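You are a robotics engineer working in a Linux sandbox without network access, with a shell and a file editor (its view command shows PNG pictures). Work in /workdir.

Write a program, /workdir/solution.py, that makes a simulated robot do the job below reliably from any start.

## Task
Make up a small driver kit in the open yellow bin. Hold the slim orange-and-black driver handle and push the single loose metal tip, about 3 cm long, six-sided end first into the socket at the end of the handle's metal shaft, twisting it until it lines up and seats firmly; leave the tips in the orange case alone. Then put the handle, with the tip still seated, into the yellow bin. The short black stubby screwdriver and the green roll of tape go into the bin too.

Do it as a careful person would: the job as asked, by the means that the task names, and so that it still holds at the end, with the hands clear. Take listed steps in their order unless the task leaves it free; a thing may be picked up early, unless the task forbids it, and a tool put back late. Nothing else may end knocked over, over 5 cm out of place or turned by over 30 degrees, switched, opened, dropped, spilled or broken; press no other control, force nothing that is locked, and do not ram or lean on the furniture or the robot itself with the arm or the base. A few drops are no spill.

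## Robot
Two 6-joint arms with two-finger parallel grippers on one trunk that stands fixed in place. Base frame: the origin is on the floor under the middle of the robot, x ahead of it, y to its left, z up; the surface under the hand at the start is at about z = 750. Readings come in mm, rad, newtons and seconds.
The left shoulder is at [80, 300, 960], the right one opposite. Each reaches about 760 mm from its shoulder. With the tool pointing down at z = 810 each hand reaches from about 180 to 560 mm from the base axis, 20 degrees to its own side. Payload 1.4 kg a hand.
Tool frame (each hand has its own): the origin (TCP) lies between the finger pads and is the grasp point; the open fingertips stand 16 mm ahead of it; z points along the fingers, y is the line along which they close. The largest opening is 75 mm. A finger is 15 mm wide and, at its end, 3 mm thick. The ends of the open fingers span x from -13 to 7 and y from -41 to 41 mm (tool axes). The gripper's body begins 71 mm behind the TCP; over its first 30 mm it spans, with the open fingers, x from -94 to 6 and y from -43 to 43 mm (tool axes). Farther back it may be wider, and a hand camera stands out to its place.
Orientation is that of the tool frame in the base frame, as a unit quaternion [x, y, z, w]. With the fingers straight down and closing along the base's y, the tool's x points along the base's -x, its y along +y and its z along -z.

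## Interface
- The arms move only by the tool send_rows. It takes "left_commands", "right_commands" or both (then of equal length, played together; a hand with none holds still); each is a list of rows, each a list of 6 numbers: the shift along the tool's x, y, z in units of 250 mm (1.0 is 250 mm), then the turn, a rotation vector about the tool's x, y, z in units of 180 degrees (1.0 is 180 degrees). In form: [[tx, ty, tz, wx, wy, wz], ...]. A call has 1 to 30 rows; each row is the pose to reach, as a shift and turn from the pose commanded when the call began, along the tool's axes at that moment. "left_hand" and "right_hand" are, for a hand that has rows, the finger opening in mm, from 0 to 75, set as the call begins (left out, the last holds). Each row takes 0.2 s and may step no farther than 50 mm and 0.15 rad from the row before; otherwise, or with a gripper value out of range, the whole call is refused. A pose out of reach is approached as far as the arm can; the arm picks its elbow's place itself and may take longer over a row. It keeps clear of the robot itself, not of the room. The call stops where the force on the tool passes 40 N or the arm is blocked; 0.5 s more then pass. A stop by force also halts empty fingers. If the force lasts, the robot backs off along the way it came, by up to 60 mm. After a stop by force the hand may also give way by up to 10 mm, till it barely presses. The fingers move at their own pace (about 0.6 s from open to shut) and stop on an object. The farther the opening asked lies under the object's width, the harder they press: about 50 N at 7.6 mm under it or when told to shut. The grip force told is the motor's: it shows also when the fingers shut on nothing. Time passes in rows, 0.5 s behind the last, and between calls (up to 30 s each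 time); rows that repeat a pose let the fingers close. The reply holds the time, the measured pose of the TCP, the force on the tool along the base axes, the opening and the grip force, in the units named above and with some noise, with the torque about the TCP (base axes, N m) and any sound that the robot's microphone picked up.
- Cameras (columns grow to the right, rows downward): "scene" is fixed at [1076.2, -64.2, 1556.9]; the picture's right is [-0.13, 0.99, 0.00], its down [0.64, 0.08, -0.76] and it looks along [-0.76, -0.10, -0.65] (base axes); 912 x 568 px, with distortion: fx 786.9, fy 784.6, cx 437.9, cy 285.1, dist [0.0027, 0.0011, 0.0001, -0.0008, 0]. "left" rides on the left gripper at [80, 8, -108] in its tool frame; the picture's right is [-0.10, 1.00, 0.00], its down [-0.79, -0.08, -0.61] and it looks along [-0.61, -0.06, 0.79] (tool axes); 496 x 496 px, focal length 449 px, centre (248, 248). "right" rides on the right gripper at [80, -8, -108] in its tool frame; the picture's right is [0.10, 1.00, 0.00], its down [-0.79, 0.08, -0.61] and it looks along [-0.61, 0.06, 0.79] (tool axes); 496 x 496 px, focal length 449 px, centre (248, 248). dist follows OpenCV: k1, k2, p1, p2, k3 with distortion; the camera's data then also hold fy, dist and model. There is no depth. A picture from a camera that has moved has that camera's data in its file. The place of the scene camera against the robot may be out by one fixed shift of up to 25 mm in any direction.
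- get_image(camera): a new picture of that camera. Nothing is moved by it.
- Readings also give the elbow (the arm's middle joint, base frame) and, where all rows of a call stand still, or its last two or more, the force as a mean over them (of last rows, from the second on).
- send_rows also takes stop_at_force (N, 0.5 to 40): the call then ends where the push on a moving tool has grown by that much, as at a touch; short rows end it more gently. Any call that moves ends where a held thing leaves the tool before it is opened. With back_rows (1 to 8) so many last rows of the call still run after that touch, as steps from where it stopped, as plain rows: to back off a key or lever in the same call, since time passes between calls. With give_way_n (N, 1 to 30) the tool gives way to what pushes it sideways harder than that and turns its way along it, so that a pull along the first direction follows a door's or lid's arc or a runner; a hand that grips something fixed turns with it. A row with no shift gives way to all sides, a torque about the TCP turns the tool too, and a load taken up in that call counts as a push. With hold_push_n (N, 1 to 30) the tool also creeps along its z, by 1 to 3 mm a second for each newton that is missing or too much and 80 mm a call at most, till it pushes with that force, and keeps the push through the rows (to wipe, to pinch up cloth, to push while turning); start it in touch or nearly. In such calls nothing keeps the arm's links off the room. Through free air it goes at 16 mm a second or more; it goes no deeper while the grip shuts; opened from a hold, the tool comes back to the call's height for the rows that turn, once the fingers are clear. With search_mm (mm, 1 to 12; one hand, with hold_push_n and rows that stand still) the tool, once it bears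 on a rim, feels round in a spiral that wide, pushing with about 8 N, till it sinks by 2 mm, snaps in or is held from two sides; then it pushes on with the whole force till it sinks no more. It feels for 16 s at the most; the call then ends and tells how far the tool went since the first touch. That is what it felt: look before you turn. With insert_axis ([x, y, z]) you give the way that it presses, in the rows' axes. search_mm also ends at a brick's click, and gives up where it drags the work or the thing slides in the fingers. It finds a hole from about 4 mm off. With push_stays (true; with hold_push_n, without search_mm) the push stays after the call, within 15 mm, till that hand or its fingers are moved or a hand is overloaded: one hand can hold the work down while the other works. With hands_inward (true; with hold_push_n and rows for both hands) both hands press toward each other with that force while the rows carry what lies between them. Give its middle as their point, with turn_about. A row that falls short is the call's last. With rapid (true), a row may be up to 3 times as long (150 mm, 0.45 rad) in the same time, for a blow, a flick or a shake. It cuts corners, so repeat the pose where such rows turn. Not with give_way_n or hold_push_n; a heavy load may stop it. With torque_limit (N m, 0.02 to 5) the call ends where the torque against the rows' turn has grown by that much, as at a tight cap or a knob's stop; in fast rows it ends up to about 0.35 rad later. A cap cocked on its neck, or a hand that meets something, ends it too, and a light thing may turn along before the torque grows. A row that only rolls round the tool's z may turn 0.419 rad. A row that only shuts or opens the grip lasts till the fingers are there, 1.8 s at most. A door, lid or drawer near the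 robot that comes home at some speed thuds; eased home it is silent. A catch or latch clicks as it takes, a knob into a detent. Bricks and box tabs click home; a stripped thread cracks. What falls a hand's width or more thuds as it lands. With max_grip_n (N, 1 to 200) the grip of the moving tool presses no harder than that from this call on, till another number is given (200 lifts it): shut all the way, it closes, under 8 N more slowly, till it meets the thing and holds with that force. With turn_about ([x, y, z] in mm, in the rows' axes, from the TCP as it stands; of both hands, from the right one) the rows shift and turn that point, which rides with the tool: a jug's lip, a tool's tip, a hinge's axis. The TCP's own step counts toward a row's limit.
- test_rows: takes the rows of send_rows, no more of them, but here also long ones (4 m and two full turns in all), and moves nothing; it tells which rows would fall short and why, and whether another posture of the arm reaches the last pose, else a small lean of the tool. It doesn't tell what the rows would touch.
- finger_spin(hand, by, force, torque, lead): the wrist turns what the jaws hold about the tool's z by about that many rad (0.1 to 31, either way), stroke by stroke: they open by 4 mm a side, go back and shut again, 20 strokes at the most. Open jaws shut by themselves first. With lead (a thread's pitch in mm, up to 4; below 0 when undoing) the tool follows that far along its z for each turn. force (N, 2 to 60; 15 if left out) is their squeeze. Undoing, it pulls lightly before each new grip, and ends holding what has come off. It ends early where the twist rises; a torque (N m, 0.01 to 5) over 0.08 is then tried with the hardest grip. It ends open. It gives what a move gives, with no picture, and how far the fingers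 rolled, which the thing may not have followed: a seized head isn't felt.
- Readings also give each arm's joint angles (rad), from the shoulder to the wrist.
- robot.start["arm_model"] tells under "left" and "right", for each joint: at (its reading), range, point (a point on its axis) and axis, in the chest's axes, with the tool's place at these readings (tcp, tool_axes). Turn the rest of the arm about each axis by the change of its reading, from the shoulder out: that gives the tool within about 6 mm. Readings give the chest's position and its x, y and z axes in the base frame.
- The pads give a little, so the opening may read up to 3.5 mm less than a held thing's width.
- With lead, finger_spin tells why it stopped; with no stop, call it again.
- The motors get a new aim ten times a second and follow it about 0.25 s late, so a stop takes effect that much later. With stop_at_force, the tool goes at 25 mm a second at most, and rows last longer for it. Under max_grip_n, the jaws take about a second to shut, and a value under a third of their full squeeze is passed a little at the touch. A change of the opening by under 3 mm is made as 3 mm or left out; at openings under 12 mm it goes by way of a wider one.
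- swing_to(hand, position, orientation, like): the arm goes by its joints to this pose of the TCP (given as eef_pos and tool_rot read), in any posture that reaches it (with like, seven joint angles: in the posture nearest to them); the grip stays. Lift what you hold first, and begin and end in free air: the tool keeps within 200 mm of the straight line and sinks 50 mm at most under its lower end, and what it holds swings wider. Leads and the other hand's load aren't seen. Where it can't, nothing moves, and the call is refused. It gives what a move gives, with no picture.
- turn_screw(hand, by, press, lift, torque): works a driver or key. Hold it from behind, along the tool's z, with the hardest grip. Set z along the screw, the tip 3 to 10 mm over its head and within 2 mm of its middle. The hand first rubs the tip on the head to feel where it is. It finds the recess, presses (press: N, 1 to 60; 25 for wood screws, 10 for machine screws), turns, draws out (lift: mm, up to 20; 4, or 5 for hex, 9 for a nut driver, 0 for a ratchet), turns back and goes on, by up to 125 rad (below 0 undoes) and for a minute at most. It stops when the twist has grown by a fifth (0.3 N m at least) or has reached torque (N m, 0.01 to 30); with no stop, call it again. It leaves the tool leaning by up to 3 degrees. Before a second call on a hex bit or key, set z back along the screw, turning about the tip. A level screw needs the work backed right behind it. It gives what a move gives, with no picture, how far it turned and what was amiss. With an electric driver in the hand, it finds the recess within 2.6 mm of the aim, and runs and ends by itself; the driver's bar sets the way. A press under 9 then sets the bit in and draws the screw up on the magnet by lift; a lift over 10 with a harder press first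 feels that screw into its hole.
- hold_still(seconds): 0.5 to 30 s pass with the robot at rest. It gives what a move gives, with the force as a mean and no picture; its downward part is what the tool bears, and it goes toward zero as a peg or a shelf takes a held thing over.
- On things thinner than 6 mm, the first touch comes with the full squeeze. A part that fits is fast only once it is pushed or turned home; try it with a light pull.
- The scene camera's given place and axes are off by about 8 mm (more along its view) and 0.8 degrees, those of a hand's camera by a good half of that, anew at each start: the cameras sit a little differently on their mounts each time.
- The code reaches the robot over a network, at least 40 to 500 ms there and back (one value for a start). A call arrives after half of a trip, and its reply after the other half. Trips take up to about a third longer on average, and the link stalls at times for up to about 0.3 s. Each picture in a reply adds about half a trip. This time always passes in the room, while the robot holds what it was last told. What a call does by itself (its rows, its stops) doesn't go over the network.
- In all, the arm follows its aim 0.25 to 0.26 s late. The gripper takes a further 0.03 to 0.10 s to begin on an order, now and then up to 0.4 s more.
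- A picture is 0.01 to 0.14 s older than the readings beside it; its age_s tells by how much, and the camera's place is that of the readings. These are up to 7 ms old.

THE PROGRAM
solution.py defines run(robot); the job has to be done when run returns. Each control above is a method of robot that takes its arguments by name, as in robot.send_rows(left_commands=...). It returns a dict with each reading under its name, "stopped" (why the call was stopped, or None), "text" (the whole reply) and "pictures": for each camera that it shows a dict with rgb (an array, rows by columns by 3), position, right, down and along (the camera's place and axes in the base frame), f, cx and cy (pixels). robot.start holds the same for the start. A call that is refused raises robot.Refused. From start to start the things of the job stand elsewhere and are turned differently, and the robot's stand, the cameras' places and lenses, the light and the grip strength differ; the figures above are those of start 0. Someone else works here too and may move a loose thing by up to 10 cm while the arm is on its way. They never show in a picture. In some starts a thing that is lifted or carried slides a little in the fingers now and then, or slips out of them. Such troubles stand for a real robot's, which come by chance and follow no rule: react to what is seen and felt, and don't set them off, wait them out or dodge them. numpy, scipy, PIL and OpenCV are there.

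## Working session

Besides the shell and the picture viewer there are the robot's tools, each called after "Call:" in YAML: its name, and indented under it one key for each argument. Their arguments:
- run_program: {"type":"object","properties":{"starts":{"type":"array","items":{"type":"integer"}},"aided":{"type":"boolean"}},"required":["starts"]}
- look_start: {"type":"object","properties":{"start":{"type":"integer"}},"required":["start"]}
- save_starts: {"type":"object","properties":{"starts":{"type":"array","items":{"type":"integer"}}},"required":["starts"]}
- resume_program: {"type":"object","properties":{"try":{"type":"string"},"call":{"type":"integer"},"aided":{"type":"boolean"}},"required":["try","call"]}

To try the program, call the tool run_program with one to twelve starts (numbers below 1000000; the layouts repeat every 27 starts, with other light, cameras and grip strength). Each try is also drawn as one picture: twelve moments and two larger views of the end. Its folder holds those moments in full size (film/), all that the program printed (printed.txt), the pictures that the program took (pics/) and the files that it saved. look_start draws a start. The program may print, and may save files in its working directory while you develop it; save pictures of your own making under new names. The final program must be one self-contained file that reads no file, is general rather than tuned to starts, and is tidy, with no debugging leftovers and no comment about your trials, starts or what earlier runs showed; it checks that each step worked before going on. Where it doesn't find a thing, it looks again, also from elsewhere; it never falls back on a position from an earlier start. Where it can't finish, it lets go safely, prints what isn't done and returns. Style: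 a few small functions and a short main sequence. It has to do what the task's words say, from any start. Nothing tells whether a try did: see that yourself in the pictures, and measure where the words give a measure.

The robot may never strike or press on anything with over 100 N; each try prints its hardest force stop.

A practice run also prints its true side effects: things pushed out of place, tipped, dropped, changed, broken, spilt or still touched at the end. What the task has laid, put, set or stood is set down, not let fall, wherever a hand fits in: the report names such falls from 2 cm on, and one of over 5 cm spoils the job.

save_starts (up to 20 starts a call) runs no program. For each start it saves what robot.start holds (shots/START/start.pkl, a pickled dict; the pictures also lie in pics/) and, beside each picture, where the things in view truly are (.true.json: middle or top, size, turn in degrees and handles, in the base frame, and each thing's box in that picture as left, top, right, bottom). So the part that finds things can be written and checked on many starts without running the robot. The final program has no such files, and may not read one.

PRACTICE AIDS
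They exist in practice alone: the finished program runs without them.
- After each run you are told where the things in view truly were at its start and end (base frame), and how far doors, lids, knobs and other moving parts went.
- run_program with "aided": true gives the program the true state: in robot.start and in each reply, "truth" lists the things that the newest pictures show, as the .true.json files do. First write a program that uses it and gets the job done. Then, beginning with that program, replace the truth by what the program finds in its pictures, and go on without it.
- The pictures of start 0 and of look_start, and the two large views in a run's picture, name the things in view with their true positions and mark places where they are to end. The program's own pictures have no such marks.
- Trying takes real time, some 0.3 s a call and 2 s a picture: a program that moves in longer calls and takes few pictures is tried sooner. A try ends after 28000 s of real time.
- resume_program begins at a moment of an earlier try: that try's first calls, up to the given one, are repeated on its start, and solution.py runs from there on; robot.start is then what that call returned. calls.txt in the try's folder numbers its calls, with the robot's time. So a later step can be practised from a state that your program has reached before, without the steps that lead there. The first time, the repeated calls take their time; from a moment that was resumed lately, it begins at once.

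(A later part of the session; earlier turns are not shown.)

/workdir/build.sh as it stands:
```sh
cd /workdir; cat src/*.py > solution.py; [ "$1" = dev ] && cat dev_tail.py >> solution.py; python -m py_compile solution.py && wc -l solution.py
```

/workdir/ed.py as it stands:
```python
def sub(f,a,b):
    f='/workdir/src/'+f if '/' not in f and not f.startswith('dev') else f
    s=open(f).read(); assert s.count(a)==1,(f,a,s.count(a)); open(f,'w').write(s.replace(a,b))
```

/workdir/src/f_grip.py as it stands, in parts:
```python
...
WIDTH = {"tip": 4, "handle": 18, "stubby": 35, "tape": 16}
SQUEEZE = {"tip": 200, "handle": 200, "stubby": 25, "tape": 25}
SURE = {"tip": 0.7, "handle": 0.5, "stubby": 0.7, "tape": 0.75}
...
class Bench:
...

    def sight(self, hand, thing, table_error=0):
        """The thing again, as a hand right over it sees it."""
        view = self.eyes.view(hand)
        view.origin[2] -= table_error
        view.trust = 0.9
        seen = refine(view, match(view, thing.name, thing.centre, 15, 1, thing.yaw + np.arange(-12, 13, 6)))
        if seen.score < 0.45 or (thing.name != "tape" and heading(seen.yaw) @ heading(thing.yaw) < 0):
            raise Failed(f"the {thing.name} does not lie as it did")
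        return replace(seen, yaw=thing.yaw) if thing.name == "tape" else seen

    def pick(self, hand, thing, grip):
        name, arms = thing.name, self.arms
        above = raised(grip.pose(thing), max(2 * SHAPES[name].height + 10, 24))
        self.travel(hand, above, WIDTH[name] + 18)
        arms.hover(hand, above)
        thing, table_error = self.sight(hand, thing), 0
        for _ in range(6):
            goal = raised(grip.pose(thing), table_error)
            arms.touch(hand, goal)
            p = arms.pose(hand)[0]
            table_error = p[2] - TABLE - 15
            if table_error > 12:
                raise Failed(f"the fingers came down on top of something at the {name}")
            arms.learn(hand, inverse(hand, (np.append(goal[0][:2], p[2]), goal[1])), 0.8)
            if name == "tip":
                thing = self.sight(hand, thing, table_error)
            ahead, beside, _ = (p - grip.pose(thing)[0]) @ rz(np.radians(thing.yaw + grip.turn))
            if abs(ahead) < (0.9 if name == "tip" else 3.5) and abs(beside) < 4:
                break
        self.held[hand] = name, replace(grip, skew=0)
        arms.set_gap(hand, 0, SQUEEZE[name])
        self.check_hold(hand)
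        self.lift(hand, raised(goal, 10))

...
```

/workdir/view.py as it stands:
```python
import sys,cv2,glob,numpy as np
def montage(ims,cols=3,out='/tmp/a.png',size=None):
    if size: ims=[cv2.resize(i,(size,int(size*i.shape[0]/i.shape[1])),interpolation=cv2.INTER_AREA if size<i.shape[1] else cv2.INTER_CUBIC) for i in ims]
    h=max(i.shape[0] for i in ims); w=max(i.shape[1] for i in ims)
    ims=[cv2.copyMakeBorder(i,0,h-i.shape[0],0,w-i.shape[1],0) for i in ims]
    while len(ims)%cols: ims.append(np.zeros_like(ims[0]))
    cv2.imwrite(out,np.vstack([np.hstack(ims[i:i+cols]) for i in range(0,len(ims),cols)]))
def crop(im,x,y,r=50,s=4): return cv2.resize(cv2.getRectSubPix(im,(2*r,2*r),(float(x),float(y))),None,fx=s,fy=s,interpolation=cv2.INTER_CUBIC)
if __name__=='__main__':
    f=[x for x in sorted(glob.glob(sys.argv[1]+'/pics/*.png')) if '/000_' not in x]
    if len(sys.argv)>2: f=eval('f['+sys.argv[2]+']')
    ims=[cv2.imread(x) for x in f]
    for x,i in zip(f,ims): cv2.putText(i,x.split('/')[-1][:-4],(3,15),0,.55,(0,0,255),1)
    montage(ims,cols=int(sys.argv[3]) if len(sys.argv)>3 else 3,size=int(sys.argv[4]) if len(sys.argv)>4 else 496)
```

```bash
cd /workdir; cat src/g_mate.py src/h_main.py; cat dev_tail.py
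```

```text
# ---------------------------------------------------------------- seating the tip

TIP_GRIPS = [Grip(0, 0, -5.5, 0, skew) for skew in (0, -10, 10, -20, 20, -30, 30)]
HANDLE_GRIPS = [Grip(0, -20, 7)]
SOCKET = np.array([40, 0, -7.5]), ry(np.radians(20)) @ rz(np.pi) @ rx(np.pi / 2)  # roughly, in the left tool's frame
FINGER_EDGE = 6.6
TILT = [0, 10, 0]


def find_end(view, point, axis, colour, radius, length, reach):
    """The end of a coloured rod that runs along `axis` from near `point`, and how clearly it shows."""
    across, _ = view.frame(point, axis)
    s, t = np.arange(-reach - 4, reach + length, 0.2), np.arange(-reach - radius - 2, reach + radius + 2, 0.2)
    strip = colour(view.strip(point, axis, across, s, t)).astype(np.float32)
    s, t = np.meshgrid(np.arange(-4, length, 0.2), np.arange(-radius - 2, radius + 2, 0.2), indexing="ij")
    rod, front, sides = (s > 0) & (abs(t) < radius), (s < 0) & (abs(t) < radius), (s > 0) & (abs(t) > radius)
    kernel = rod / rod.sum() - front / front.sum() / 2 - sides / sides.sum() / 2
    score = cv2.matchTemplate(strip, kernel.astype(np.float32), cv2.TM_CCORR)
    i, j = np.unravel_index(score.argmax(), score.shape)
    return point + axis * (0.2 * i - reach) + across * (0.2 * j - reach), score[i, j]


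def fit_rod(view, point, axis, parts):
    """Move a rod's axis onto its two edges in a view. Parts are (from, to, radius)."""
    radii = np.array([part[2] for part in parts])
    for reach in (0.9, 0.6, 0.4):
        across, _ = view.frame(point, axis)
        design, offsets, weights = [], [], []
        for k, side in product(range(len(parts)), (-1, 1)):
            s, t = np.arange(*parts[k][:2], 0.2), side * radii[k] + np.arange(-reach, reach, 0.03)
            edge = view.strip(point, axis, across, s, t + 0.2) - view.strip(point, axis, across, s, t - 0.2)
            edge = ndimage.gaussian_filter(np.linalg.norm(edge, axis=2), (1, 3), mode="nearest")
            best = edge.argmax(1)
            design += [[1, along, *side * np.eye(len(parts))[k]] for along in s]
            offsets += list(t[best] - side * radii[k])
            weights += list(ramp(edge.max(1), 0, 0.15) * (best > 0) * (best < len(t) - 1))
        design, robust = np.array(design), np.array(weights)
        for scale in (0.4, 0.3, 0.2, 0.15, 0.1, 0.1):
            normal = design.T * robust @ design + np.diag([0.01, 0.1] + [2] * len(parts))
            x = np.linalg.solve(normal, design.T * robust @ offsets)
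            robust = weights / (1 + ((offsets - design @ x) / scale) ** 2) ** 2
        point, axis, radii = point + across * x[0], unit(axis + across * x[1]), radii + x[2:]
    return point, axis, radii


def find_hole(view, point, axis):
    """The middle of the six-sided hole in the socket's face, and the direction to one of its corners."""
    across, toward = view.frame(point, axis)

    def contrast(centres, twist, apothem, step):
        angles = twist + np.pi / 6 + np.repeat(np.arange(6), 5)[:, None] * np.pi / 3
        normal = np.cos(angles) * toward + np.sin(angles) * across
        rim = apothem * (normal + np.tile(np.linspace(-0.42, 0.42, 5), 6)[:, None] * np.cross(axis, normal))
        outer, inner = (np.log(light(view.sample(centres[:, None] + rim + k * normal)) + 0.05) for k in (step, -step))
        return np.sort(outer - inner, axis=1)[:, :24].mean(1)

    centres = point + np.arange(-3, 3, 0.2)[:, None] * axis
    point = centres[contrast(centres, 0, 2.2, 0.9).argmax()]
    centres = point + grid(0.7, 0.05).reshape(-1, 3) @ [axis, across, toward]
    trials = list(product(np.radians(np.arange(-30, 30, 1.5)), (2.0, 2.1, 2.2, 2.3)))
    scores = np.array([contrast(centres, *trial, 0.2) for trial in trials])
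    trial, centre = np.unravel_index(scores.argmax(), scores.shape)
    return centres[centre], toward * np.cos(trials[trial][0]) + across * np.sin(trials[trial][0])


def find_shaft(view, mouth, axis, reach):
    """The socket's mouth and axis from the orange shaft behind it, and how clearly that shows."""
    behind = 12 * axis + 3 * view.frame(mouth, axis)[1]
    end, score = find_end(view, mouth + behind, axis, orange, 3.85, 12, reach)
    return *fit_rod(view, end - behind, axis, [(3, 10, 4.95), (16, 26, 3.85)])[:2], score


def frame_of(axis, second):
    third = unit(np.cross(axis, second))
    return np.column_stack([axis, np.cross(third, axis), third])


def compose(pose, inner):
    return pose[0] + pose[1] @ inner[0], pose[1] @ inner[1]


def invert(pose):
    return -pose[0] @ pose[1], pose[1].T


def measure_tip(view, pose):
    """The tip's six-sided end in the right tool's frame: x points out of it, y to a corner."""
    p, R = pose
    end, axis = p + R @ [17, 0, 14], -R[:, 0]
    top = 2 * view.frame(end, axis)[1]
    end, score = find_end(view, end - top, axis, brass, 2.1, 6, 6)
    if score < 0.4 or (end + top - p) @ R[:, 0] < 13:
        raise Failed("the tip does not sit well in the fingers")
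    end, axis, (radius,) = fit_rod(view, end + top, axis, [(1.5, (end - p) @ R[:, 0] - 8, 2.15)])
    held_by_flats = radius < 2.13
    return (end - p) @ R, frame_of(-axis @ R, [0, 1, 0]) @ rx(np.pi / 6 * held_by_flats)


def measure_socket(view, pose, expected):
    """The socket in the left tool's frame: x leads into it, y to the corner nearest the expected one."""
    p, R = pose
    mouth, axis, score = find_shaft(view, p + R @ expected[0], R @ expected[1][:, 0], 12)
    if score < 0.4:
        raise Failed("the handle does not sit well in the fingers")
    mouth, corner = find_hole(view, mouth, axis)
    frames = [R.T @ frame_of(axis, corner) @ rx(k * np.pi / 3) for k in range(6)]
    return (mouth - p) @ R, max(frames, key=lambda frame: frame[:, 1] @ expected[1][:, 1])


class Mating:
    """Brings the held tip into the held socket. A key is (offset, turn in degrees, force) of the tip,
    in the socket's frame."""

    def __init__(self, bench):
        self.bench, self.arms, self.eyes = bench, bench.arms, bench.eyes
        self.shift, self.bend = np.zeros(3), np.zeros(3)  # where the readings of the two arms disagree
        self.socket = None
        self.measure()

    def measure(self):
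        self.tip = measure_tip(self.eyes.view("right"), self.arms.pose("right"))
        expected = self.socket or compose(SOCKET, (np.zeros(3), self.tip[1]))
        self.socket = measure_socket(self.eyes.view("left"), self.arms.pose("left"), expected)

    def mouth(self):
        p, R = compose(self.arms.pose("left"), self.socket)
        return p + self.shift, Rotation.from_rotvec(self.bend).as_matrix() @ R

    def offset(self):
        return compose(invert(self.mouth()), compose(self.arms.pose("right"), self.tip))[0]

    def hands_at(self, mouth, apart):
        return {"left": compose(mouth, invert(self.socket)),
                "right": compose(compose(mouth, ([-apart, 0, 0], np.eye(3))), invert(self.tip))}

    def meet(self):
        """Bring both hands to a place where each camera sees both parts before the bare mat."""
        rated, bare = [], ndimage.gaussian_filter(self.eyes.bare, 3)
        for x, y, yaw, roll in product(range(260, 470, 30), range(-80, 250, 30), range(-65, -10, 12), range(30, 91, 15)):
            mouth = np.array([x, y, 830.0]), down(yaw, 0, roll)
            poses = self.hands_at(mouth, 10)
            value = min(self.bench.comfort(hand, pose) for hand, pose in poses.items())
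            if value > 0:
                ground = [mouth[0]]
                for hand, (p, R) in poses.items():
                    ray = mouth[0] - p - R @ self.eyes.place[hand]
                    ground.append(mouth[0] + ray * (TABLE - 830) / ray[2])
                ground = ndimage.map_coordinates(bare, (ground - FLOOR[0, 0]).T[:2] / 10, order=1)
                upright = min(-R[2, 2] for _, R in poses.values())
                rated.append((value + ground.sum() + 2 * upright - abs(yaw + 40) / 300, mouth))
        if not rated:
            raise Failed("there is no place for the hands to meet")
        mouth = max(rated, key=lambda pair: pair[0])[1]
        far, near = self.hands_at(mouth, 60), self.hands_at(mouth, 20)
        self.bench.travel("left", near["left"])
        self.bench.travel("right", compose(far["right"], ([0, 0, -40], np.eye(3))))
        for hand in SIDE:
            self.arms.move(hand, [inverse(hand, far[hand]), inverse(hand, near[hand])])

    def look(self, reach):
        """Each camera finds the other hand's part. Returns by how much that moved the socket,
        or infinity where the right camera does not see it."""
        right, left, before = self.eyes.view("right"), self.eyes.view("left"), self.shift
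        for reach in (reach, 3):
            mouth, frame = self.mouth()
            seen, axis, score = find_shaft(right, mouth, frame[:, 0], reach)
            if score < 0.65:
                return np.inf
            self.shift, self.bend = self.shift + seen - mouth, self.bend + np.cross(frame[:, 0], axis)
            ray, rise = unit(seen - right.origin), right.frame(seen, axis)[1]
            end, frame = compose(self.arms.pose("right"), self.tip)
            end, back = end - self.shift, Rotation.from_rotvec(-self.bend).apply(-frame[:, 0])
            seen, score = find_end(left, end, back, brass, 2.15, 6, reach)
            if score < 0.4:
                return reach
            seen, seen_back, _ = fit_rod(left, seen, back, [(1.5, self.tip[0][0] - 8.5, 2.15)])
            across = left.frame(seen, seen_back)[0]
            self.shift = self.shift - ray * ((seen - end) @ across) / (ray @ across)
            self.bend = self.bend - np.cross(axis, rise) * (back @ across) / (rise @ across)
        return np.linalg.norm(self.shift - before)

    def anchor(self):
        self.target, self.rest = self.mouth(), self.arms.joints("left")
        self.arms.trail["left"] = self.arms.command["left"] - self.rest

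    def joints(self, offset, turn):
        return inverse("right", compose(compose(self.target, (np.array(offset), turned(turn))), invert(self.tip)))

    def place(self, offset, turn, tolerance):
        """Bring the tip to an offset before the mouth, without touching."""
        self.anchor()
        goal, away = self.joints(offset, turn), self.joints(np.subtract(offset, [14, 0, 0]), turn)
        for gain in (1, 1, 0.6, 0.6, 0.6, 0.6):
            self.arms.ease("right", goal, away)
            error = self.offset() - offset
            if np.linalg.norm(error * [0.5, 1, 1]) < tolerance:
                break
            self.arms.learn("right", goal, gain)
        self.key = np.array([offset, turn, [0, 0, 0]], float)
        self.bench.check_hold("right")
        self.bench.check_hold("left")

    def press(self, offset, turn, force, rows=8, **options):
        """Go on to a key, the left arm bearing against the right."""
        keys = np.linspace(self.key, [offset, turn, force], rows + 1)[1:]
        paths, self.key = {"left": [], "right": []}, keys[-1]
        for offset, turn, force in keys:
            q, push = self.joints(offset, turn), self.target[1] @ force
            paths["right"].append(q + lean("right", q, self.target[0], push))
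            paths["left"].append(self.rest + lean("left", self.rest, self.target[0], -push))
        self.arms.send(paths, **options)

    def depth(self):
        return self.offset()[0] - 0.6 - 0.7 * self.key[2, 0]

    def push(self, force, twist):
        """Push straight in, first letting both arms take up what they are off the line."""
        at = [self.offset()[0], 0, 0]
        self.arms.learn("right", self.joints(at, self.key[1]), 0.5)
        self.arms.learn("left", self.rest, 0.5)
        self.press(at, [twist, 0, 0], [force, 0, 0])

    def aim(self):
        """Line the tip up, a little off the mouth's middle and tilted toward it."""
        self.measure()
        for apart in (15, 9, 3):
            self.place([-apart, 0, -1], TILT, 3)
            if self.look(16) < np.inf:
                break
        for _ in range(4):
            self.place([-6, 0, -1], TILT, 1.5)
            if self.look(8) < 1.5:
                return self.place([-1.5, 0, -1], TILT, 0.6)
        raise Failed("the cameras do not agree where the socket is")

    def enter(self):
        """Dip one edge into the mouth, slide it to the wall, straighten up and twist till the tip sinks."""
        self.press([0.5, 0, -1], TILT, [0, 0, 0], 3)
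        self.press([0, 0, -1], TILT, [1.5, 0, 0], 5)
        self.press([0.3, 0, 0], TILT, [1.5, 0, 1.2])
        self.press([0.5, 0, 0], [0, 0, 0], [1.5, 0, 0.5], 10)
        for twist in (6, -6, 15, -15, 24, -24, 32, None):
            if np.linalg.norm(self.offset()[1:]) > 5 or twist is None:
                self.press([-25, 0, 0], self.key[1], [0, 0, 0])
                return False
            if self.depth() > 4:
                return True
            self.push(3, twist)

    def drive(self):
        """Push till the tip snaps in. Returns whether it did."""
        for force in (3, 5, 8):
            if not self.bench.seated():
                self.push(force, self.key[1, 0] * 0.5)
        return self.bench.seated()

    def let_go(self):
        """Open the fingers round the tip without pulling at it. Returns how deep it is in."""
        depth = min(self.depth(), self.tip[0][0] - FINGER_EDGE)
        self.press([depth + 1.3, 0, 0], self.key[1], [1, 0, 0])
        del self.bench.held["right"]
        self.press(*self.key, 3, right_hand=28)
        self.press([depth - 4, 0, 0], self.key[1], [0, 0, 0], 5)
        return depth

    def regrip(self):
        """Take the tip farther back, so that the fingers do not meet the socket before it is home."""
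        depth = self.let_go()
        self.tip = np.array([21, 0, 11]), self.tip[1]
        self.place([depth, 0, 0], self.key[1], 1.2)
        self.press(*self.key, 4, right_hand=0)
        if self.arms.gap("right") > 0.6:
            self.bench.held["right"] = "tip", TIP_GRIPS[0]

    def withdraw(self):
        pose = forward("right", self.arms.aim("right"))
        self.arms.move("right", [inverse("right", compose(pose, (np.array(step), np.eye(3))))
                                 for step in ([-25, 0, 0], [-60, 0, -40])])

    def seat(self):
        self.meet()
        try:
            if not any(self.aim() or self.enter() for _ in range(4)):
                raise Failed("the tip did not enter the socket")
            if not self.drive():
                self.regrip()
            if not self.drive():
                raise Failed("the tip did not snap in")
            self.let_go()
        finally:
            self.withdraw()


# ---------------------------------------------------------------- the job

BIN_PLACES = {"handle": (122, -26), "stubby": (122, 18), "tape": (183, 0)}  # from the back wall, from the middle
ATTEMPTS = 5


def find_bin(bench, attempt):
    bench.clear_hands()
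    bench.eyes.chart(bench.eyes.view("scene"), FLOOR[0, 0], np.inf)
    bench.find_bin()


def seat_tip(bench, attempt):
    parts = [("handle", "left", HANDLE_GRIPS), ("tip", "right", TIP_GRIPS)]
    for part in parts[::-1] if attempt % 2 else parts:
        bench.fetch(*part)
    Mating(bench).seat()


def bin_pose(bin, name, pitch, spread=1):
    """Where the hand sets a thing down in the bin, leaning so that its body stays between the walls."""
    along, across = np.array(BIN_PLACES[name]) * [1, spread]
    return bin.point(max(along, 122 - 1.1 * pitch), across, 15), down(bin.yaw + 180, pitch, -0.62 * across)


def stow(bench, attempt, name):
    if attempt and bench.in_bin(name):
        return
    if name == "handle" and not bench.seated():
        seat_tip(bench, attempt)
    pitches = (-20, -30, -40) if name == "tape" else (0, -10, -20, -30)
    pitch = next((p for p in pitches if slack("right", raised(bin_pose(bench.bin, name, p), 20)) > 0.1), None)
    if pitch is None:
        raise Failed("the bin is out of reach")
    grips = wall_grips([pitch]) if name == "tape" else [Grip(0, pitch, -24 * (name == "handle") - pitch / 5)]
    bench.fetch(name, "right", grips)
    for spread, leeway in ((1, 15), (0.6, 22), (0, 40)):
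        bench.look_at_bin(bench.bin)
        if bench.put("right", bin_pose(bench.bin, name, pitch, spread), leeway):
            break
    if not bench.in_bin(name):
        raise Failed(f"the {name} does not show in the bin")


def persist(bench, step, *arguments):
    """Try a step till it works; returns whether it did."""
    for attempt in range(ATTEMPTS):
        try:
            step(bench, attempt, *arguments)
            return True
        except Failed as failure:
            print(f"Setback: {failure}.")
            bench.clear_hands()
    return False


def run(robot):
    bench = Bench(robot)
    bin_found = persist(bench, find_bin)
    for name in ("handle", "stubby", "tape"):
        if not (bin_found and persist(bench, stow, name)):
            print(f"Not done: the {name} is not in the bin.")
    if not bench.seated():
        print("Not done: the tip is not seated in the handle.")
    bench.clear_hands()


# ---- development only
import pickle, traceback, time
np.set_printoptions(precision=1, suppress=True, linewidth=200)
_out = open('out.txt', 'w'); _log = []; _st = {'n': 0, 'depth': 0}
def note(*a): print(' ' * _st['depth'] + f"[{_st['n']}]", *a, file=_out, flush=True)
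def _fmt(x):
    if isinstance(x, Thing): return f'{x.name}{x.centre[:2]} {x.yaw:.0f} s{x.score:.2f}'
    if isinstance(x, Grip): return f'G({x.turn},{x.pitch},{x.ahead},{x.beside},{x.skew})'
    if isinstance(x, Bin): return f'bin{x.centre[:2]} {x.yaw:.1f}'
    if isinstance(x, tuple) and len(x) == 2 and getattr(x[1], 'shape', 0) == (3, 3): return f'{x[0]} x{x[1][:,0].round(2).tolist()} y{x[1][:,1].round(2).tolist()}'
    if isinstance(x, list) and len(x) > 3: return f'list{len(x)}'
    if isinstance(x, (list, tuple)): return '(' + ', '.join(_fmt(y) for y in x) + ')'
    if isinstance(x, (float, np.floating)): return f'{x:.2f}'
    if isinstance(x, (str, int, np.ndarray, bool, type(None))): return str(x)
    return ''
def _wrap(owner, name, before=False, extra=None):
    f = owner[name] if isinstance(owner, dict) else getattr(owner, name)
    def g(*a, **k):
        if before: note(name, *map(_fmt, a)); _st['depth'] += 1
        try: r = f(*a, **k)
        except Exception as e:
            if not getattr(e, 'noted', 0): e.noted = 1; note('!!', name, repr(e))
            raise
        finally:
            if before: _st['depth'] -= 1
        if not before: note(name, *map(_fmt, a), '->', _fmt(r), extra(*a) if extra else '')
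        return r
    if isinstance(owner, dict): owner[name] = g
    else: setattr(owner, name, g)
for n in ('pick', 'put', 'lay_down', 'find', 'look_at_bin'): _wrap(Bench, n, True)
for n in ('in_bin', 'candidates', 'choose_grip', 'choose_place', 'sight'): _wrap(Bench, n)
_wrap(globals(), 'fit_bin')
_wrap(Mating, 'measure', extra=lambda s: f'socket {s.socket[0]} {np.degrees(Rotation.from_matrix((ry(np.radians(20)) @ rz(np.pi) @ rx(np.pi / 2)).T @ s.socket[1]).as_rotvec())} tip {s.tip[0]} {np.degrees(Rotation.from_matrix(s.tip[1]).as_rotvec())}')
_wrap(Arms, 'touch', extra=lambda s, h, p: s.pose(h)[0] - p[0])
_wrap(Arms, 'set_gap', extra=lambda s, h, *g: s.gap(h))
_wrap(Mating, 'look', extra=lambda s, r: f'shift {s.shift} bend {np.degrees(s.bend)} off {s.offset()}')
for n in ('place', 'press'): _wrap(Mating, n, extra=lambda s, *a: f'off {s.offset()} {s.arms.sounds} gap {s.arms.gap("right")}')
_wrap(Mating, 'meet', extra=lambda s: _fmt(s.mouth()))
_look = Mating.look
def _look2(s, reach):
    r = _look(s, reach); m = s.mouth(); t = compose(s.arms.pose('right'), s.tip)
    back = Rotation.from_rotvec(-s.bend).as_matrix()
    _log.append((_st['n'], 'geo', {'right': (m, t), 'left': (compose(s.arms.pose('left'), s.socket), (t[0] - s.shift, back @ t[1]))}, None, None)); return r
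Mating.look = _look2
class _Robot:
    def __init__(s, r): s.r, s.start, s.Refused, s.last = r, r.start, r.Refused, r.start
    def __getattr__(s, name):
        def call(**k):
            _st['n'] += 1; rep = getattr(s.r, name)(**k)
            if name == 'get_image':
                pic = dict(rep['pictures'][k['camera']]); _log.append((_st['n'], k['camera'], pic, {a: b for a, b in s.last.items() if a not in ('pictures', 'truth', 'arm_model', 'text')}, rep.get('truth')))
            elif name == 'test_rows':
                if 'fall short' in rep['text']: note('test', rep['text'][:130])
            else:
                s.last = rep
                if rep.get('heard'): note('HEARD', rep['heard'])
                if rep['stopped'] or 'out of reach' in rep['text']: note('STOP', rep['stopped'], [v for a, v in rep.items() if 'out of reach' in a])
            return rep
        return call
_run = run
ATTEMPTS = 2
def print(*a, _p=print, **k):
    if 'file' in k: return _p(*a, **k)
    note('PRINT', *a); _p(*a)
_Eyes = Eyes.__init__
def _keep(s, *a): _Eyes(s, *a); _st['eyes'] = s
Eyes.__init__ = _keep
def run(robot):
    try: _run(_Robot(robot))
    except Exception: note(traceback.format_exc()[-900:])
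    note('END', _st['eyes'].place, round(time.process_time()))
    pickle.dump(_log, open('log.pkl', 'wb'))
```

```bash
cd /workdir; cat lg.sh; cat lv.py; cat > /tmp/e.py <<'EOF'
from ed import sub
sub('f_grip.py', '''    def sight(self, hand, thing, table_error=0):
        """The thing again, as a hand right over it sees it."""''', '''    def sight(self, hand, thing, reach, least, table_error=0):
        """The thing again, as a hand right over it sees it."""''')
sub('f_grip.py', "thing.centre, 15, 1, thing.yaw + np.arange(-12, 13, 6)))\n        if seen.score < 0.45 or", "thing.centre, reach, 1, thing.yaw + np.arange(-12, 13, 6)))\n        if seen.score < least or")
sub('f_grip.py', "self.sight(hand, thing), 0", "self.sight(hand, thing, 15, 0.45), 0")
sub('f_grip.py', "self.sight(hand, thing, table_error)", "self.sight(hand, thing, 8, 0.3, table_error)")
sub('f_grip.py', '"stubby": 25, "tape": 25}', '"stubby": 35, "tape": 25}')
EOF
PYTHONPATH=. python /tmp/e.py; sh build.sh dev
```

```text
# lg.sh RUN [pattern]
for f in /workdir/runs/$1*/out.txt; do echo "== $f"; grep -v '^  File\|^    \|^ *~\|^$' $f | sed 's/ x\[[^]]*\] y\[[^]]*\]//g; s/-> None//; s/  */ /g' | grep -E "${2:-.}" | cut -c1-${3:-170}; done
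import sys,glob,pickle,re; sys.path.insert(0,'/workdir')
from view import *
for f in sorted(glob.glob('/workdir/src/*.py')): exec(open(f).read())
np.set_printoptions(precision=1,suppress=True,linewidth=200)
def loadrun(run):
    d=glob.glob(f'/workdir/runs/{run}*')[0]; L=pickle.load(open(d+'/log.pkl','rb')); e=open(d+'/out.txt').read().split('END')[-1]
    v=[np.array([float(x) for x in m.split(',')]) for m in re.findall(r'\[([^\]]*)\]',e)]; return L,{'left':v[0],'right':v[1]}
def mount(h):
    s=SIDE[h]; a=unit([-.6095,-.06*s,.7905]); r=unit(np.cross(a,[0,0,1.])); r=r*np.sign(r[1]); return np.c_[r,np.cross(a,r),a]
def pose(st,h): return np.array(st[h+'_eef_pos']),Rotation.from_quat(st[h+'_tool_rot']).as_matrix()
def mkview(e,place):
    n,h,pic,st,tr=e
    if h=='scene': return View(pic,np.array(pic['position']),camera_axes(pic))
    p,R=pose(st,h); v=View(pic,p+R@place[h],R@mount(h)); v.mask_fingers((p,R),st[h+'_finger_gap']); return v
if __name__=='__main__':
    L,place=loadrun(sys.argv[1]); a,b=int(sys.argv[2]),int(sys.argv[3]); ims=[]; mode=sys.argv[4] if len(sys.argv)>4 else ''
    for e in L:
        if a<=e[0]<=b and e[1]!='geo':
            im=np.ascontiguousarray(e[2]['rgb'][...,::-1])
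            if 'm' in mode: im[cv2.Canny((mkview(e,place).open*255).astype(np.uint8),50,100)>0]=(255,255,0)
            if 'z' in mode: im=crop(im,245,130,110,2)
            cv2.putText(im,f'{e[0]} {e[1]}',(3,18),0,.6,(0,0,255),2); ims.append(im)
    c=min(len(ims),5 if len(ims)>8 else 4); montage(ims,c,size=min(496,1600//c))
1325 solution.py
```

Call:
run_program:
  starts: [28,29,30,31]

```text
start 28: the program ran to its end; ended at 255 s after 354 calls; force stops 1, the hardest at 50 N; side effects: bit is still touched; bit handle is still touched; picture: runs/032_start28/film.png
truly, at the start (base frame, mm): bit handle middle [470.0, 150.0, 759.0], turned -90.0 degrees; parts bin middle [507.0, -278.0, 816.0], turned 91.0 degrees; insulating tape middle [366.0, -22.0, 759.0], turned -26.0 degrees; stubby screwdriver middle [428.0, 233.0, 766.0], turned -57.0 degrees; tweezers leg middle [602.0, 303.0, 754.0], turned to -0.0 degrees (shut 0.0, open 6.0); tweezers middle [608.0, 306.0, 754.0], turned 90.0 degrees; T10 star bit middle [430.0, -65.0, 752.0], turned -90.0 degrees; steel parts dish middle [680.0, 350.0, 759.0], turned 86.0 degrees; small plastic cup middle [650.0, 530.0, 772.0], turned 90.0 degrees; foam swab middle [668.0, 584.0, 753.0], turned 1.0 degrees; modem card middle [828.0, 315.0, 754.0], turned 78.0 degrees
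truly, at the end (base frame, mm): bit handle middle [528.0, 55.0, 759.0], turned 147.0 degrees; parts bin middle [507.0, -278.0, 816.0], turned 91.0 degrees; insulating tape middle [366.0, -22.0, 759.0], turned -26.0 degrees; T10 star bit middle [398.0, -281.0, 967.0], turned -109.0 degrees; laptop bottom shell middle [781.0, 33.0, 775.0], turned 90.0 degrees; laptop display middle [796.0, 19.0, 758.0], turned 90.0 degrees; tweezers middle [608.0, 306.0, 754.0], turned 90.0 degrees; tweezers leg middle [602.0, 303.0, 754.0], turned to -0.0 degrees (shut 0.0, open 6.0); steel parts dish middle [680.0, 350.0, 759.0], turned 86.0 degrees; soldering iron plug middle [665.0, -420.0, 807.0], turned 90.0 degrees; laptop speaker middle [833.0, 274.0, 756.0], turned 105.0 degrees; soldering iron cord middle [781.0, -227.0, 778.0]; white aerial wire middle [908.0, -40.0, 762.0]; display hinge rail middle [840.0, -165.0, 754.0], turned 177.0 degrees; modem card middle [828.0, 315.0, 754.0], turned 78.0 degrees; disc drive tray middle [783.0, -254.0, 764.0], slid to 0.0 (shut 0.0, open 95.0)
truly, parts that move: tweezers leg turns from 0 (shut) to 6 (open) degrees: -0 at the start, -0 to -0 on the way, -0 at the end; bench socket switch turns from -14 (shut) to 14 (open) degrees: -14 at the start, -14 to -14 on the way, -14 at the end; disc drive eject button slides from 0 (shut) to 2 (open) mm: -0 at the start, -0 to -0 on the way, -0 at the end; disc drive tray slides from 0 (shut) to 95 (open) mm: 0 at the start, 0 to 0 on the way, 0 at the end; bit case lid turns from 0 (shut) to 180 (open) degrees: 180 at the start, 180 to 180 on the way, 180 at the end
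Setback: the tip does not lie as it did.
Setback: a move was cut short: stopped in row 1 (left hand): the force on the tool passed its limit at 50 N (the readings are from after the stop); the commanded pose is now the measured one.
Not done: the handle is not in the bin.
Setback: the left arm has no way to [302. 440. 975.].
Setback: the left arm has no way to [302. 440. 975.].
Not done: the stubby is not in the bin.
Setback: the left arm has no way to [302. 440. 975.].
Setback: the left arm has no way to [302. 440. 975.].
Not done: the tape is not in the bin.
Not done: the tip is not seated in the handle.

start 29: the program ran to its end; ended at 543 s after 408 calls; force stops 0; side effects: none; picture: runs/032_start29/film.png
truly, at the start (base frame, mm): bit handle middle [470.0, 200.0, 759.0], turned -90.0 degrees; parts bin middle [507.0, -228.0, 816.0], turned 91.0 degrees; insulating tape middle [472.0, 119.0, 759.0], turned -102.0 degrees; stubby screwdriver middle [446.0, 276.0, 766.0], turned -81.0 degrees; tweezers leg middle [602.0, 353.0, 754.0], turned to -0.0 degrees (shut 0.0, open 6.0); tweezers middle [608.0, 356.0, 754.0], turned 90.0 degrees; steel parts dish middle [680.0, 400.0, 759.0], turned 86.0 degrees; T10 star bit middle [430.0, -15.0, 752.0], turned -90.0 degrees
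truly, at the end (base frame, mm): bit handle middle [538.0, 293.0, 760.0], turned -167.0 degrees; parts bin middle [508.0, -225.0, 813.0], turned 91.0 degrees; insulating tape middle [573.0, -198.0, 763.0], turned -83.0 degrees; stubby screwdriver middle [481.0, -193.0, 770.0], turned 166.0 degrees; tweezers leg middle [602.0, 353.0, 754.0], turned to -0.0 degrees (shut 0.0, open 6.0); tweezers middle [608.0, 356.0, 754.0], turned 90.0 degrees; steel parts dish middle [680.0, 400.0, 759.0], turned 86.0 degrees
truly, parts that move: tweezers leg turns from 0 (shut) to 6 (open) degrees: -0 at the start, -0 to -0 on the way, -0 at the end; bench socket switch turns from -14 (shut) to 14 (open) degrees: -14 at the start, -14 to -14 on the way, -14 at the end; disc drive eject button slides from 0 (shut) to 2 (open) mm: -0 at the start, -0 to -0 on the way, -0 at the end; bit case lid turns from 0 (shut) to 180 (open) degrees: 180 at the start, 180 to 180 on the way, 180 at the end; multimeter dial turns from 0 (shut) to 120 (open) degrees: 0 at the start, 0 to 0 on the way, 0 at the end; disc drive tray slides from 0 (shut) to 95 (open) mm: 0 at the start, 0 to 0 on the way, 0 at the end
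Setback: the tip does not lie as it did.
Setback: the right arm has no way to [330.  74. 877.].
Not done: the handle is not in the bin.
Setback: the tape does not show in the bin.
Setback: the tape was not found.
Not done: the tape is not in the bin.
Not done: the tip is not seated in the handle.

start 30: the program ran to its end; ended at 457 s after 350 calls; force stops 0; side effects: none; picture: runs/032_start30/film.png
truly, at the start (base frame, mm): bit handle middle [420.0, 100.0, 759.0], turned -90.0 degrees; parts bin middle [457.0, -328.0, 816.0], turned 91.0 degrees; insulating tape middle [483.0, -12.0, 759.0], turned 19.0 degrees; stubby screwdriver middle [454.0, 191.0, 766.0], turned -33.0 degrees; tweezers leg middle [552.0, 253.0, 754.0], turned to -0.0 degrees (shut 0.0, open 6.0); tweezers middle [558.0, 256.0, 754.0], turned 90.0 degrees; T10 star bit middle [380.0, -115.0, 752.0], turned -90.0 degrees; steel parts dish middle [630.0, 300.0, 759.0], turned 86.0 degrees; small plastic cup middle [600.0, 480.0, 772.0], turned 90.0 degrees; foam swab middle [618.0, 534.0, 753.0], turned 1.0 degrees; soldering iron plug middle [615.0, -470.0, 807.0], turned 90.0 degrees; modem card middle [778.0, 265.0, 754.0], turned 78.0 degrees; laptop speaker middle [783.0, 224.0, 756.0], turned 105.0 degrees; multimeter middle [662.0, 600.0, 770.0], turned 90.0 degrees; soldering iron cord middle [731.0, -277.0, 778.0]; bit case lid middle [815.0, 247.0, 753.0], turned to 180.0 degrees (shut 0.0, open 180.0)
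truly, at the end (base frame, mm): bit handle middle [359.0, -112.0, 760.0], turned 176.0 degrees; parts bin middle [459.0, -328.0, 813.0], turned 90.0 degrees; insulating tape middle [523.0, -298.0, 764.0], turned 61.0 degrees; stubby screwdriver middle [435.0, -312.0, 771.0], turned -175.0 degrees; soldering iron plug middle [615.0, -470.0, 807.0], turned 90.0 degrees; small plastic cup middle [600.0, 480.0, 772.0], turned 90.0 degrees; tweezers leg middle [552.0, 253.0, 754.0], turned to -0.0 degrees (shut 0.0, open 6.0); bench socket switch middle [615.0, -549.0, 789.0], turned to -14.0 degrees (shut -14.0, open 14.0); foam swab middle [618.0, 534.0, 753.0], turned 1.0 degrees; tweezers middle [558.0, 256.0, 754.0], turned 90.0 degrees; T10 star bit middle [376.0, -116.0, 752.0], turned -99.0 degrees; steel parts dish middle [630.0, 300.0, 759.0], turned 86.0 degrees; multimeter middle [662.0, 600.0, 770.0], turned 90.0 degrees; disc drive eject button middle [679.0, -328.0, 765.0], slid to -0.0 (shut 0.0, open 2.0)
truly, parts that move: tweezers leg turns from 0 (shut) to 6 (open) degrees: -0 at the start, -0 to -0 on the way, -0 at the end; bit case lid turns from 0 (shut) to 180 (open) degrees: 180 at the start, 180 to 180 on the way, 180 at the end; disc drive tray slides from 0 (shut) to 95 (open) mm: 0 at the start, 0 to 0 on the way, 0 at the end; bench socket switch turns from -14 (shut) to 14 (open) degrees: -14 at the start, -14 to -14 on the way, -14 at the end; disc drive eject button slides from 0 (shut) to 2 (open) mm: -0 at the start, -0 to -0 on the way, -0 at the end; multimeter dial turns from 0 (shut) to 120 (open) degrees: 0 at the start, 0 to 0 on the way, 0 at the end
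Setback: the tip does not lie as it did.
Setback: the tip was not found.
Not done: the handle is not in the bin.
Setback: a move was cut short: stopped in row 4 (right hand): the held thing left the tool; the commanded pose is now the measured one.
Setback: the tape does not show in the bin.
Not done: the tape is not in the bin.
Not done: the tip is not seated in the handle.

start 31: the program ran to its end; ended at 436 s after 285 calls; force stops 0; side effects: none; picture: runs/032_start31/film.png
truly, at the start (base frame, mm): bit handle middle [370.0, 0.0, 759.0], turned -90.0 degrees; parts bin middle [407.0, -428.0, 816.0], turned 91.0 degrees; insulating tape middle [475.0, -46.0, 759.0], turned 20.0 degrees; stubby screwdriver middle [384.0, 131.0, 766.0], turned -123.0 degrees; T10 star bit middle [330.0, -215.0, 752.0], turned -90.0 degrees; small plastic cup middle [550.0, 380.0, 772.0], turned 90.0 degrees; tweezers leg middle [502.0, 153.0, 754.0], turned to -0.0 degrees (shut 0.0, open 6.0); tweezers middle [508.0, 156.0, 754.0], turned 90.0 degrees; foam swab middle [568.0, 434.0, 753.0], turned 1.0 degrees; steel parts dish middle [580.0, 200.0, 759.0], turned 86.0 degrees; soldering iron cord middle [681.0, -377.0, 778.0]; disc drive tray middle [683.0, -404.0, 764.0], slid to 0.0 (shut 0.0, open 95.0); soldering iron plug middle [565.0, -570.0, 807.0], turned 90.0 degrees; laptop bottom shell middle [681.0, -117.0, 775.0], turned 90.0 degrees; disc drive middle [694.0, -407.0, 765.0], turned 97.0 degrees; palm rest middle [702.0, -411.0, 756.0], turned 90.0 degrees
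truly, at the end (base frame, mm): bit handle middle [331.0, -50.0, 760.0], turned 136.0 degrees; parts bin middle [407.0, -426.0, 814.0], turned 90.0 degrees; insulating tape middle [474.0, -398.0, 765.0], turned 77.0 degrees; stubby screwdriver middle [381.0, -403.0, 771.0], turned 176.0 degrees; soldering iron plug middle [565.0, -570.0, 807.0], turned 90.0 degrees; T10 star bit middle [451.0, -222.0, 752.0], turned 89.0 degrees; bench socket switch middle [565.0, -649.0, 789.0], turned to -14.0 degrees (shut -14.0, open 14.0); tweezers leg middle [502.0, 153.0, 754.0], turned to -0.0 degrees (shut 0.0, open 6.0); tweezers middle [508.0, 156.0, 754.0], turned 90.0 degrees; steel parts dish middle [580.0, 200.0, 759.0], turned 86.0 degrees; soldering iron cord middle [682.0, -380.0, 778.0]; disc drive tray middle [683.0, -404.0, 764.0], slid to 0.0 (shut 0.0, open 95.0); disc drive middle [694.0, -407.0, 765.0], turned 97.0 degrees
truly, parts that move: tweezers leg turns from 0 (shut) to 6 (open) degrees: -0 at the start, -0 to -0 on the way, -0 at the end; disc drive tray slides from 0 (shut) to 95 (open) mm: 0 at the start, 0 to 0 on the way, 0 at the end; bench socket switch turns from -14 (shut) to 14 (open) degrees: -14 at the start, -14 to -14 on the way, -14 at the end; disc drive eject button slides from 0 (shut) to 2 (open) mm: -0 at the start, -0 to -0 on the way, -0 at the end; bit case lid turns from 0 (shut) to 180 (open) degrees: 180 at the start, 180 to 180 on the way, 180 at the end
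Setback: a move was cut short: out of reach.
Setback: the right arm has no way to [265. -15. 857.].
Not done: the handle is not in the bin.
Not done: the tip is not seated in the handle.
```

```bash
cd /workdir; sh lg.sh 032_start28 . 150 | head -90
```

```text
== /workdir/runs/032_start28/out.txt
[12] fit_bin bin[ 500. -300.] -76.0 -> (bin[ 520. -297.8] 1.4, 0.92) 
[12] fit_bin bin[ 500. -300.] -31.0 -> (bin[ 520.1 -297.8] 1.4, 0.92) 
[12] fit_bin bin[ 500. -300.] 14.0 -> (bin[ 520.2 -297.6] 1.1, 0.92) 
[12] look_at_bin bin[ 520. -297.8] 1.4
 [15] fit_bin bin[ 520. -297.8] 1.4 [ 415.3 -298.6 974.9] -> (bin[ 509.8 -280.8] -0.5, 0.95) 
[15] find handle
 [16] candidates handle [330. 50. 750.] 520 -> (handle[484.6 127.8] 181 s0.83, handle[ 308.4 -431.4] 347 s0.32) 
 [20] candidates handle [484.6 127.8 759. ] 160 -> (handle[478.2 141.8] 181 s0.96, handle[522. 142.] 0 s0.10) 
 [24] candidates handle [478.2 141.8 759. ] 130 -> (handle[472.6 143.4] 180 s1.00, handle[516.6 144. ] 358 s0.10) 
[25] choose_grip handle[472.6 143.4] 180 s1.00 left (G(0,-20,7,0,0)) -> G(0,-20,7,0,0) 
[25] pick left handle[472.6 143.4] 180 s1.00 G(0,-20,7,0,0)
 [29] sight left handle[472.6 143.4] 180 s1.00 15 0.45 -> handle[472.6 141. ] 180 s0.93 
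 [30] touch left [465.6 141. 765. ] [-0.7 0.6 5. ]
 [31] set_gap left 0 200 17.5
[32] find tip
 [33] candidates tip [330. 50. 750.] 520 -> (tip[447. -86.] 270 s0.62, tip[763.6 -55.8] 270 s0.54) 
 [40] candidates tip [447. -86. 752.] 160 -> (tip[441.6 -56.5] 88 s0.89, tip[373.7 11.1] 96 s0.15) 
 [47] candidates tip [441.6 -56.5 752. ] 130 -> (tip[431.2 -55.8] 89 s0.97, tip[366.6 12.7] 91 s0.12) 
[48] choose_grip tip[431.2 -55.8] 89 s0.97 right list7 -> G(0,0,-5.5,0,10) 
[48] pick right tip[431.2 -55.8] 89 s0.97 G(0,0,-5.5,0,10)
 [53] sight right tip[431.2 -55.8] 89 s0.97 15 0.45 -> tip[432.6 -59.2] 89 s0.92 
 [54] touch right [432.5 -64.7 765. ] [-0. -1. 2.8]
 [55] !! sight Failed('the tip does not lie as it did')
[55] PRINT Setback: the tip does not lie as it did.
[57] set_gap right 34.00 33.9
[58] lay_down left
 [58] choose_place handle left G(0,-20,7,0,0) None () -> handle[540. 320.] 100 s1.00 
 [65] choose_place handle left G(0,-20,7,0,0) None () -> handle[570. 200.] 80 s1.00 
 [68] put left [571.2 206.9 765. ] 25
 [72] touch left [571.2 206.9 765. ] [ 2.1 -0.5 4.7]
 [73] set_gap left 30 30.4
[83] look_at_bin bin[ 509.8 -280.8] -0.5
 [86] fit_bin bin[ 509.8 -280.8] -0.5 [ 400.3 -281.1 975.4] -> (bin[ 508.7 -280.3] -0.6, 0.96) 
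[86] in_bin handle -> False 
[86] find tip
 [90] candidates tip [431.2 -55.8 752. ] 160 -> (tip[440.2 -55.7] 89 s0.84, tip[372.4 -22.4] 329 s0.32) 
 [94] candidates tip [440.2 -55.7 752. ] 130 -> (tip[433.6 -56.8] 89 s0.96, tip[360.7 -20.7] 154 s0.33) 
[95] choose_grip tip[433.6 -56.8] 89 s0.96 right list7 -> G(0,0,-5.5,0,10) 
[95] pick right tip[433.6 -56.8] 89 s0.96 G(0,0,-5.5,0,10)
 [100] sight right tip[433.6 -56.8] 89 s0.96 15 0.45 -> tip[432.6 -58.8] 89 s0.92 
 [101] touch right [432.5 -64.3 765. ] [-2.2 -1.3 2.8]
 [102] sight right tip[432.6 -58.8] 89 s0.92 8 0.30 2.80 -> tip[431.2 -56.8] 88 s0.83 
 [103] touch right [431. -62.3 767.8] [ 0.5 0.9 -0.2]
 [104] sight right tip[431.2 -56.8] 88 s0.83 8 0.30 2.60 -> tip[430.2 -55.8] 89 s0.79 
 [105] set_gap right 0 200 3.1
[106] find handle
 [114] candidates handle [570. 200. 759.] 160 -> (handle[587. 200.6] 80 s0.96, handle[578.6 158. ] 260 s0.11) 
 [118] candidates handle [587. 200.6 759. ] 130 -> (handle[578.4 201.6] 79 s1.00, handle[576.4 158.2] 277 s0.19) 
[118] choose_grip handle[578.4 201.6] 79 s1.00 left (G(0,-20,7,0,0)) 
[119] choose_grip handle[578.4 201.6] 79 s1.00 left list24 -> G(0,-20,4.0,0,25) 
[119] pick left handle[578.4 201.6] 79 s1.00 G(0,-20,4.0,0,25)
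 [123] sight left handle[578.4 201.6] 79 s1.00 15 0.45 -> handle[572.8 198.2] 78 s0.95 
 [124] touch left [573.6 202.1 765. ] [ 1.3 -0. 4.2]
 [125] set_gap left 0 200 17.5
[126] lay_down left left (G(0,-20,7,0,0))
 [126] choose_place handle left G(0,-20,4.0,0,0) left (G(0,-20,7,0,0)) -> handle[510. 50.] 60 s1.00 
 [130] put left [512. 53.5 765. ] 25
 [133] touch left [512. 53.5 765. ] [ 2.2 -1.4 5.4]
 [134] set_gap left 30 30.4
[135] find handle
 [139] candidates handle [510. 50. 759.] 160 -> (handle[529. 47.] 60 s0.96, handle[507.6 9. ] 240 s0.11) 
 [143] candidates handle [529. 47. 759.] 130 -> (handle[521.6 52.4] 60 s1.00, handle[508.6 11.4] 262 s0.16) 
[144] choose_grip handle[521.6 52.4] 60 s1.00 left (G(0,-20,7,0,0)) -> G(0,-20,7,0,0) 
[144] pick left handle[521.6 52.4] 60 s1.00 G(0,-20,7,0,0)
 [149] sight left handle[521.6 52.4] 60 s1.00 15 0.45 -> handle[529.6 41. ] 55 s0.92 
 [150] touch left [533.6 46.7 765. ] [ 2.2 3.7 -0.3]
 [151] touch left [533.6 46.7 764.7] [-0.4 2.6 -1.5]
 [152] STOP stopped in row 1 (left hand): the force on the tool passed its limit at 50 N (the readings are from after the stop); the commanded pose is
 [152] !! set_gap Failed('a move was cut short: stopped in row 1 (left hand): the force on the tool passed its limit at 50 N (the readings are from af
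[152] PRINT Setback: a move was cut short: stopped in row 1 (left hand): the force on the tool passed its limit at 50 N (the readings are from after t
[153] !! set_gap Failed('a move was refused: row 1 steps farther than a row can; nothing moved')
[155] test left hand would fall short: row 1 (row 1: joint 4 at its end (1 is at the shoulder); short by 44.0 mm and 0.122 rad; another postu
[156] test left hand would fall short: row 1 (row 1: joint 4 at its end (1 is at the shoulder); short by 44.0 mm and 0.122 rad; another postu
[156] lay_down right
 [156] choose_place tip right G(0,0,-5.5,0,0) None () -> tip[420. 80.] 120 s1.00 
 [157] test left hand would fall short: row 1 (row 1: joint 4 at its end (1 is at the shoulder); short by 44.0 mm and 0.122 rad; another postu
 [158] test left hand would fall short: row 1 (row 1: joint 4 at its end (1 is at the shoulder); short by 44.0 mm and 0.122 rad; another postu
 [159] test left hand would fall short: row 1 (row 1: joint 4 at its end (1 is at the shoulder); short by 44.0 mm and 0.122 rad; another postu
 [160] test left hand would fall short: row 1, 2, 3, 4 (row 1: joint 4 at its end (1 is at the shoulder); short by 20.0 mm and 0.052 rad; anot
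 [161] test left hand would fall short: row 1 (row 1: joint 4 at its end (1 is at the shoulder); short by 44.0 mm and 0.122 rad; another postu
 [162] test left hand would fall short: row 1, 2, 3, 4 (row 1: joint 4 at its end (1 is at the shoulder); short by 20.0 mm and 0.052 rad; anot
 [163] test left hand would fall short: row 1, 2, 3, 4, 5 (row 1: joint 4 at its end (1 is at the shoulder); short by 20.0 mm and 0.07 rad; an
 [164] test left hand would fall short: row 1, 2, 3, 4 (row 1: joint 4 at its end (1 is at the shoulder); short by 20.0 mm and 0.052 rad; anot
 [164] choose_place tip right G(0,0,-5.5,0,0) None () -> tip[420. 80.] 120 s1.00 
 [165] test left hand would fall short: row 1 (row 1: joint 4 at its end (1 is at the shoulder); short by 44.0 mm and 0.122 rad; another postu
 [166] test left hand would fall short: row 1 (row 1: joint 4 at its end (1 is at the shoulder); short by 44.0 mm and 0.122 rad; another postu
 [166] !! lay_down Failed('the left arm has no way to [302. 440. 975.]')
[167] test left hand would fall short: row 1 (row 1: joint 4 at its end (1 is at the shoulder); short by 44.0 mm and 0.122 rad; another postu
[168] test left hand would fall short: row 1 (row 1: joint 4 at its end (1 is at the shoulder); short by 44.0 mm and 0.122 rad; another postu
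```

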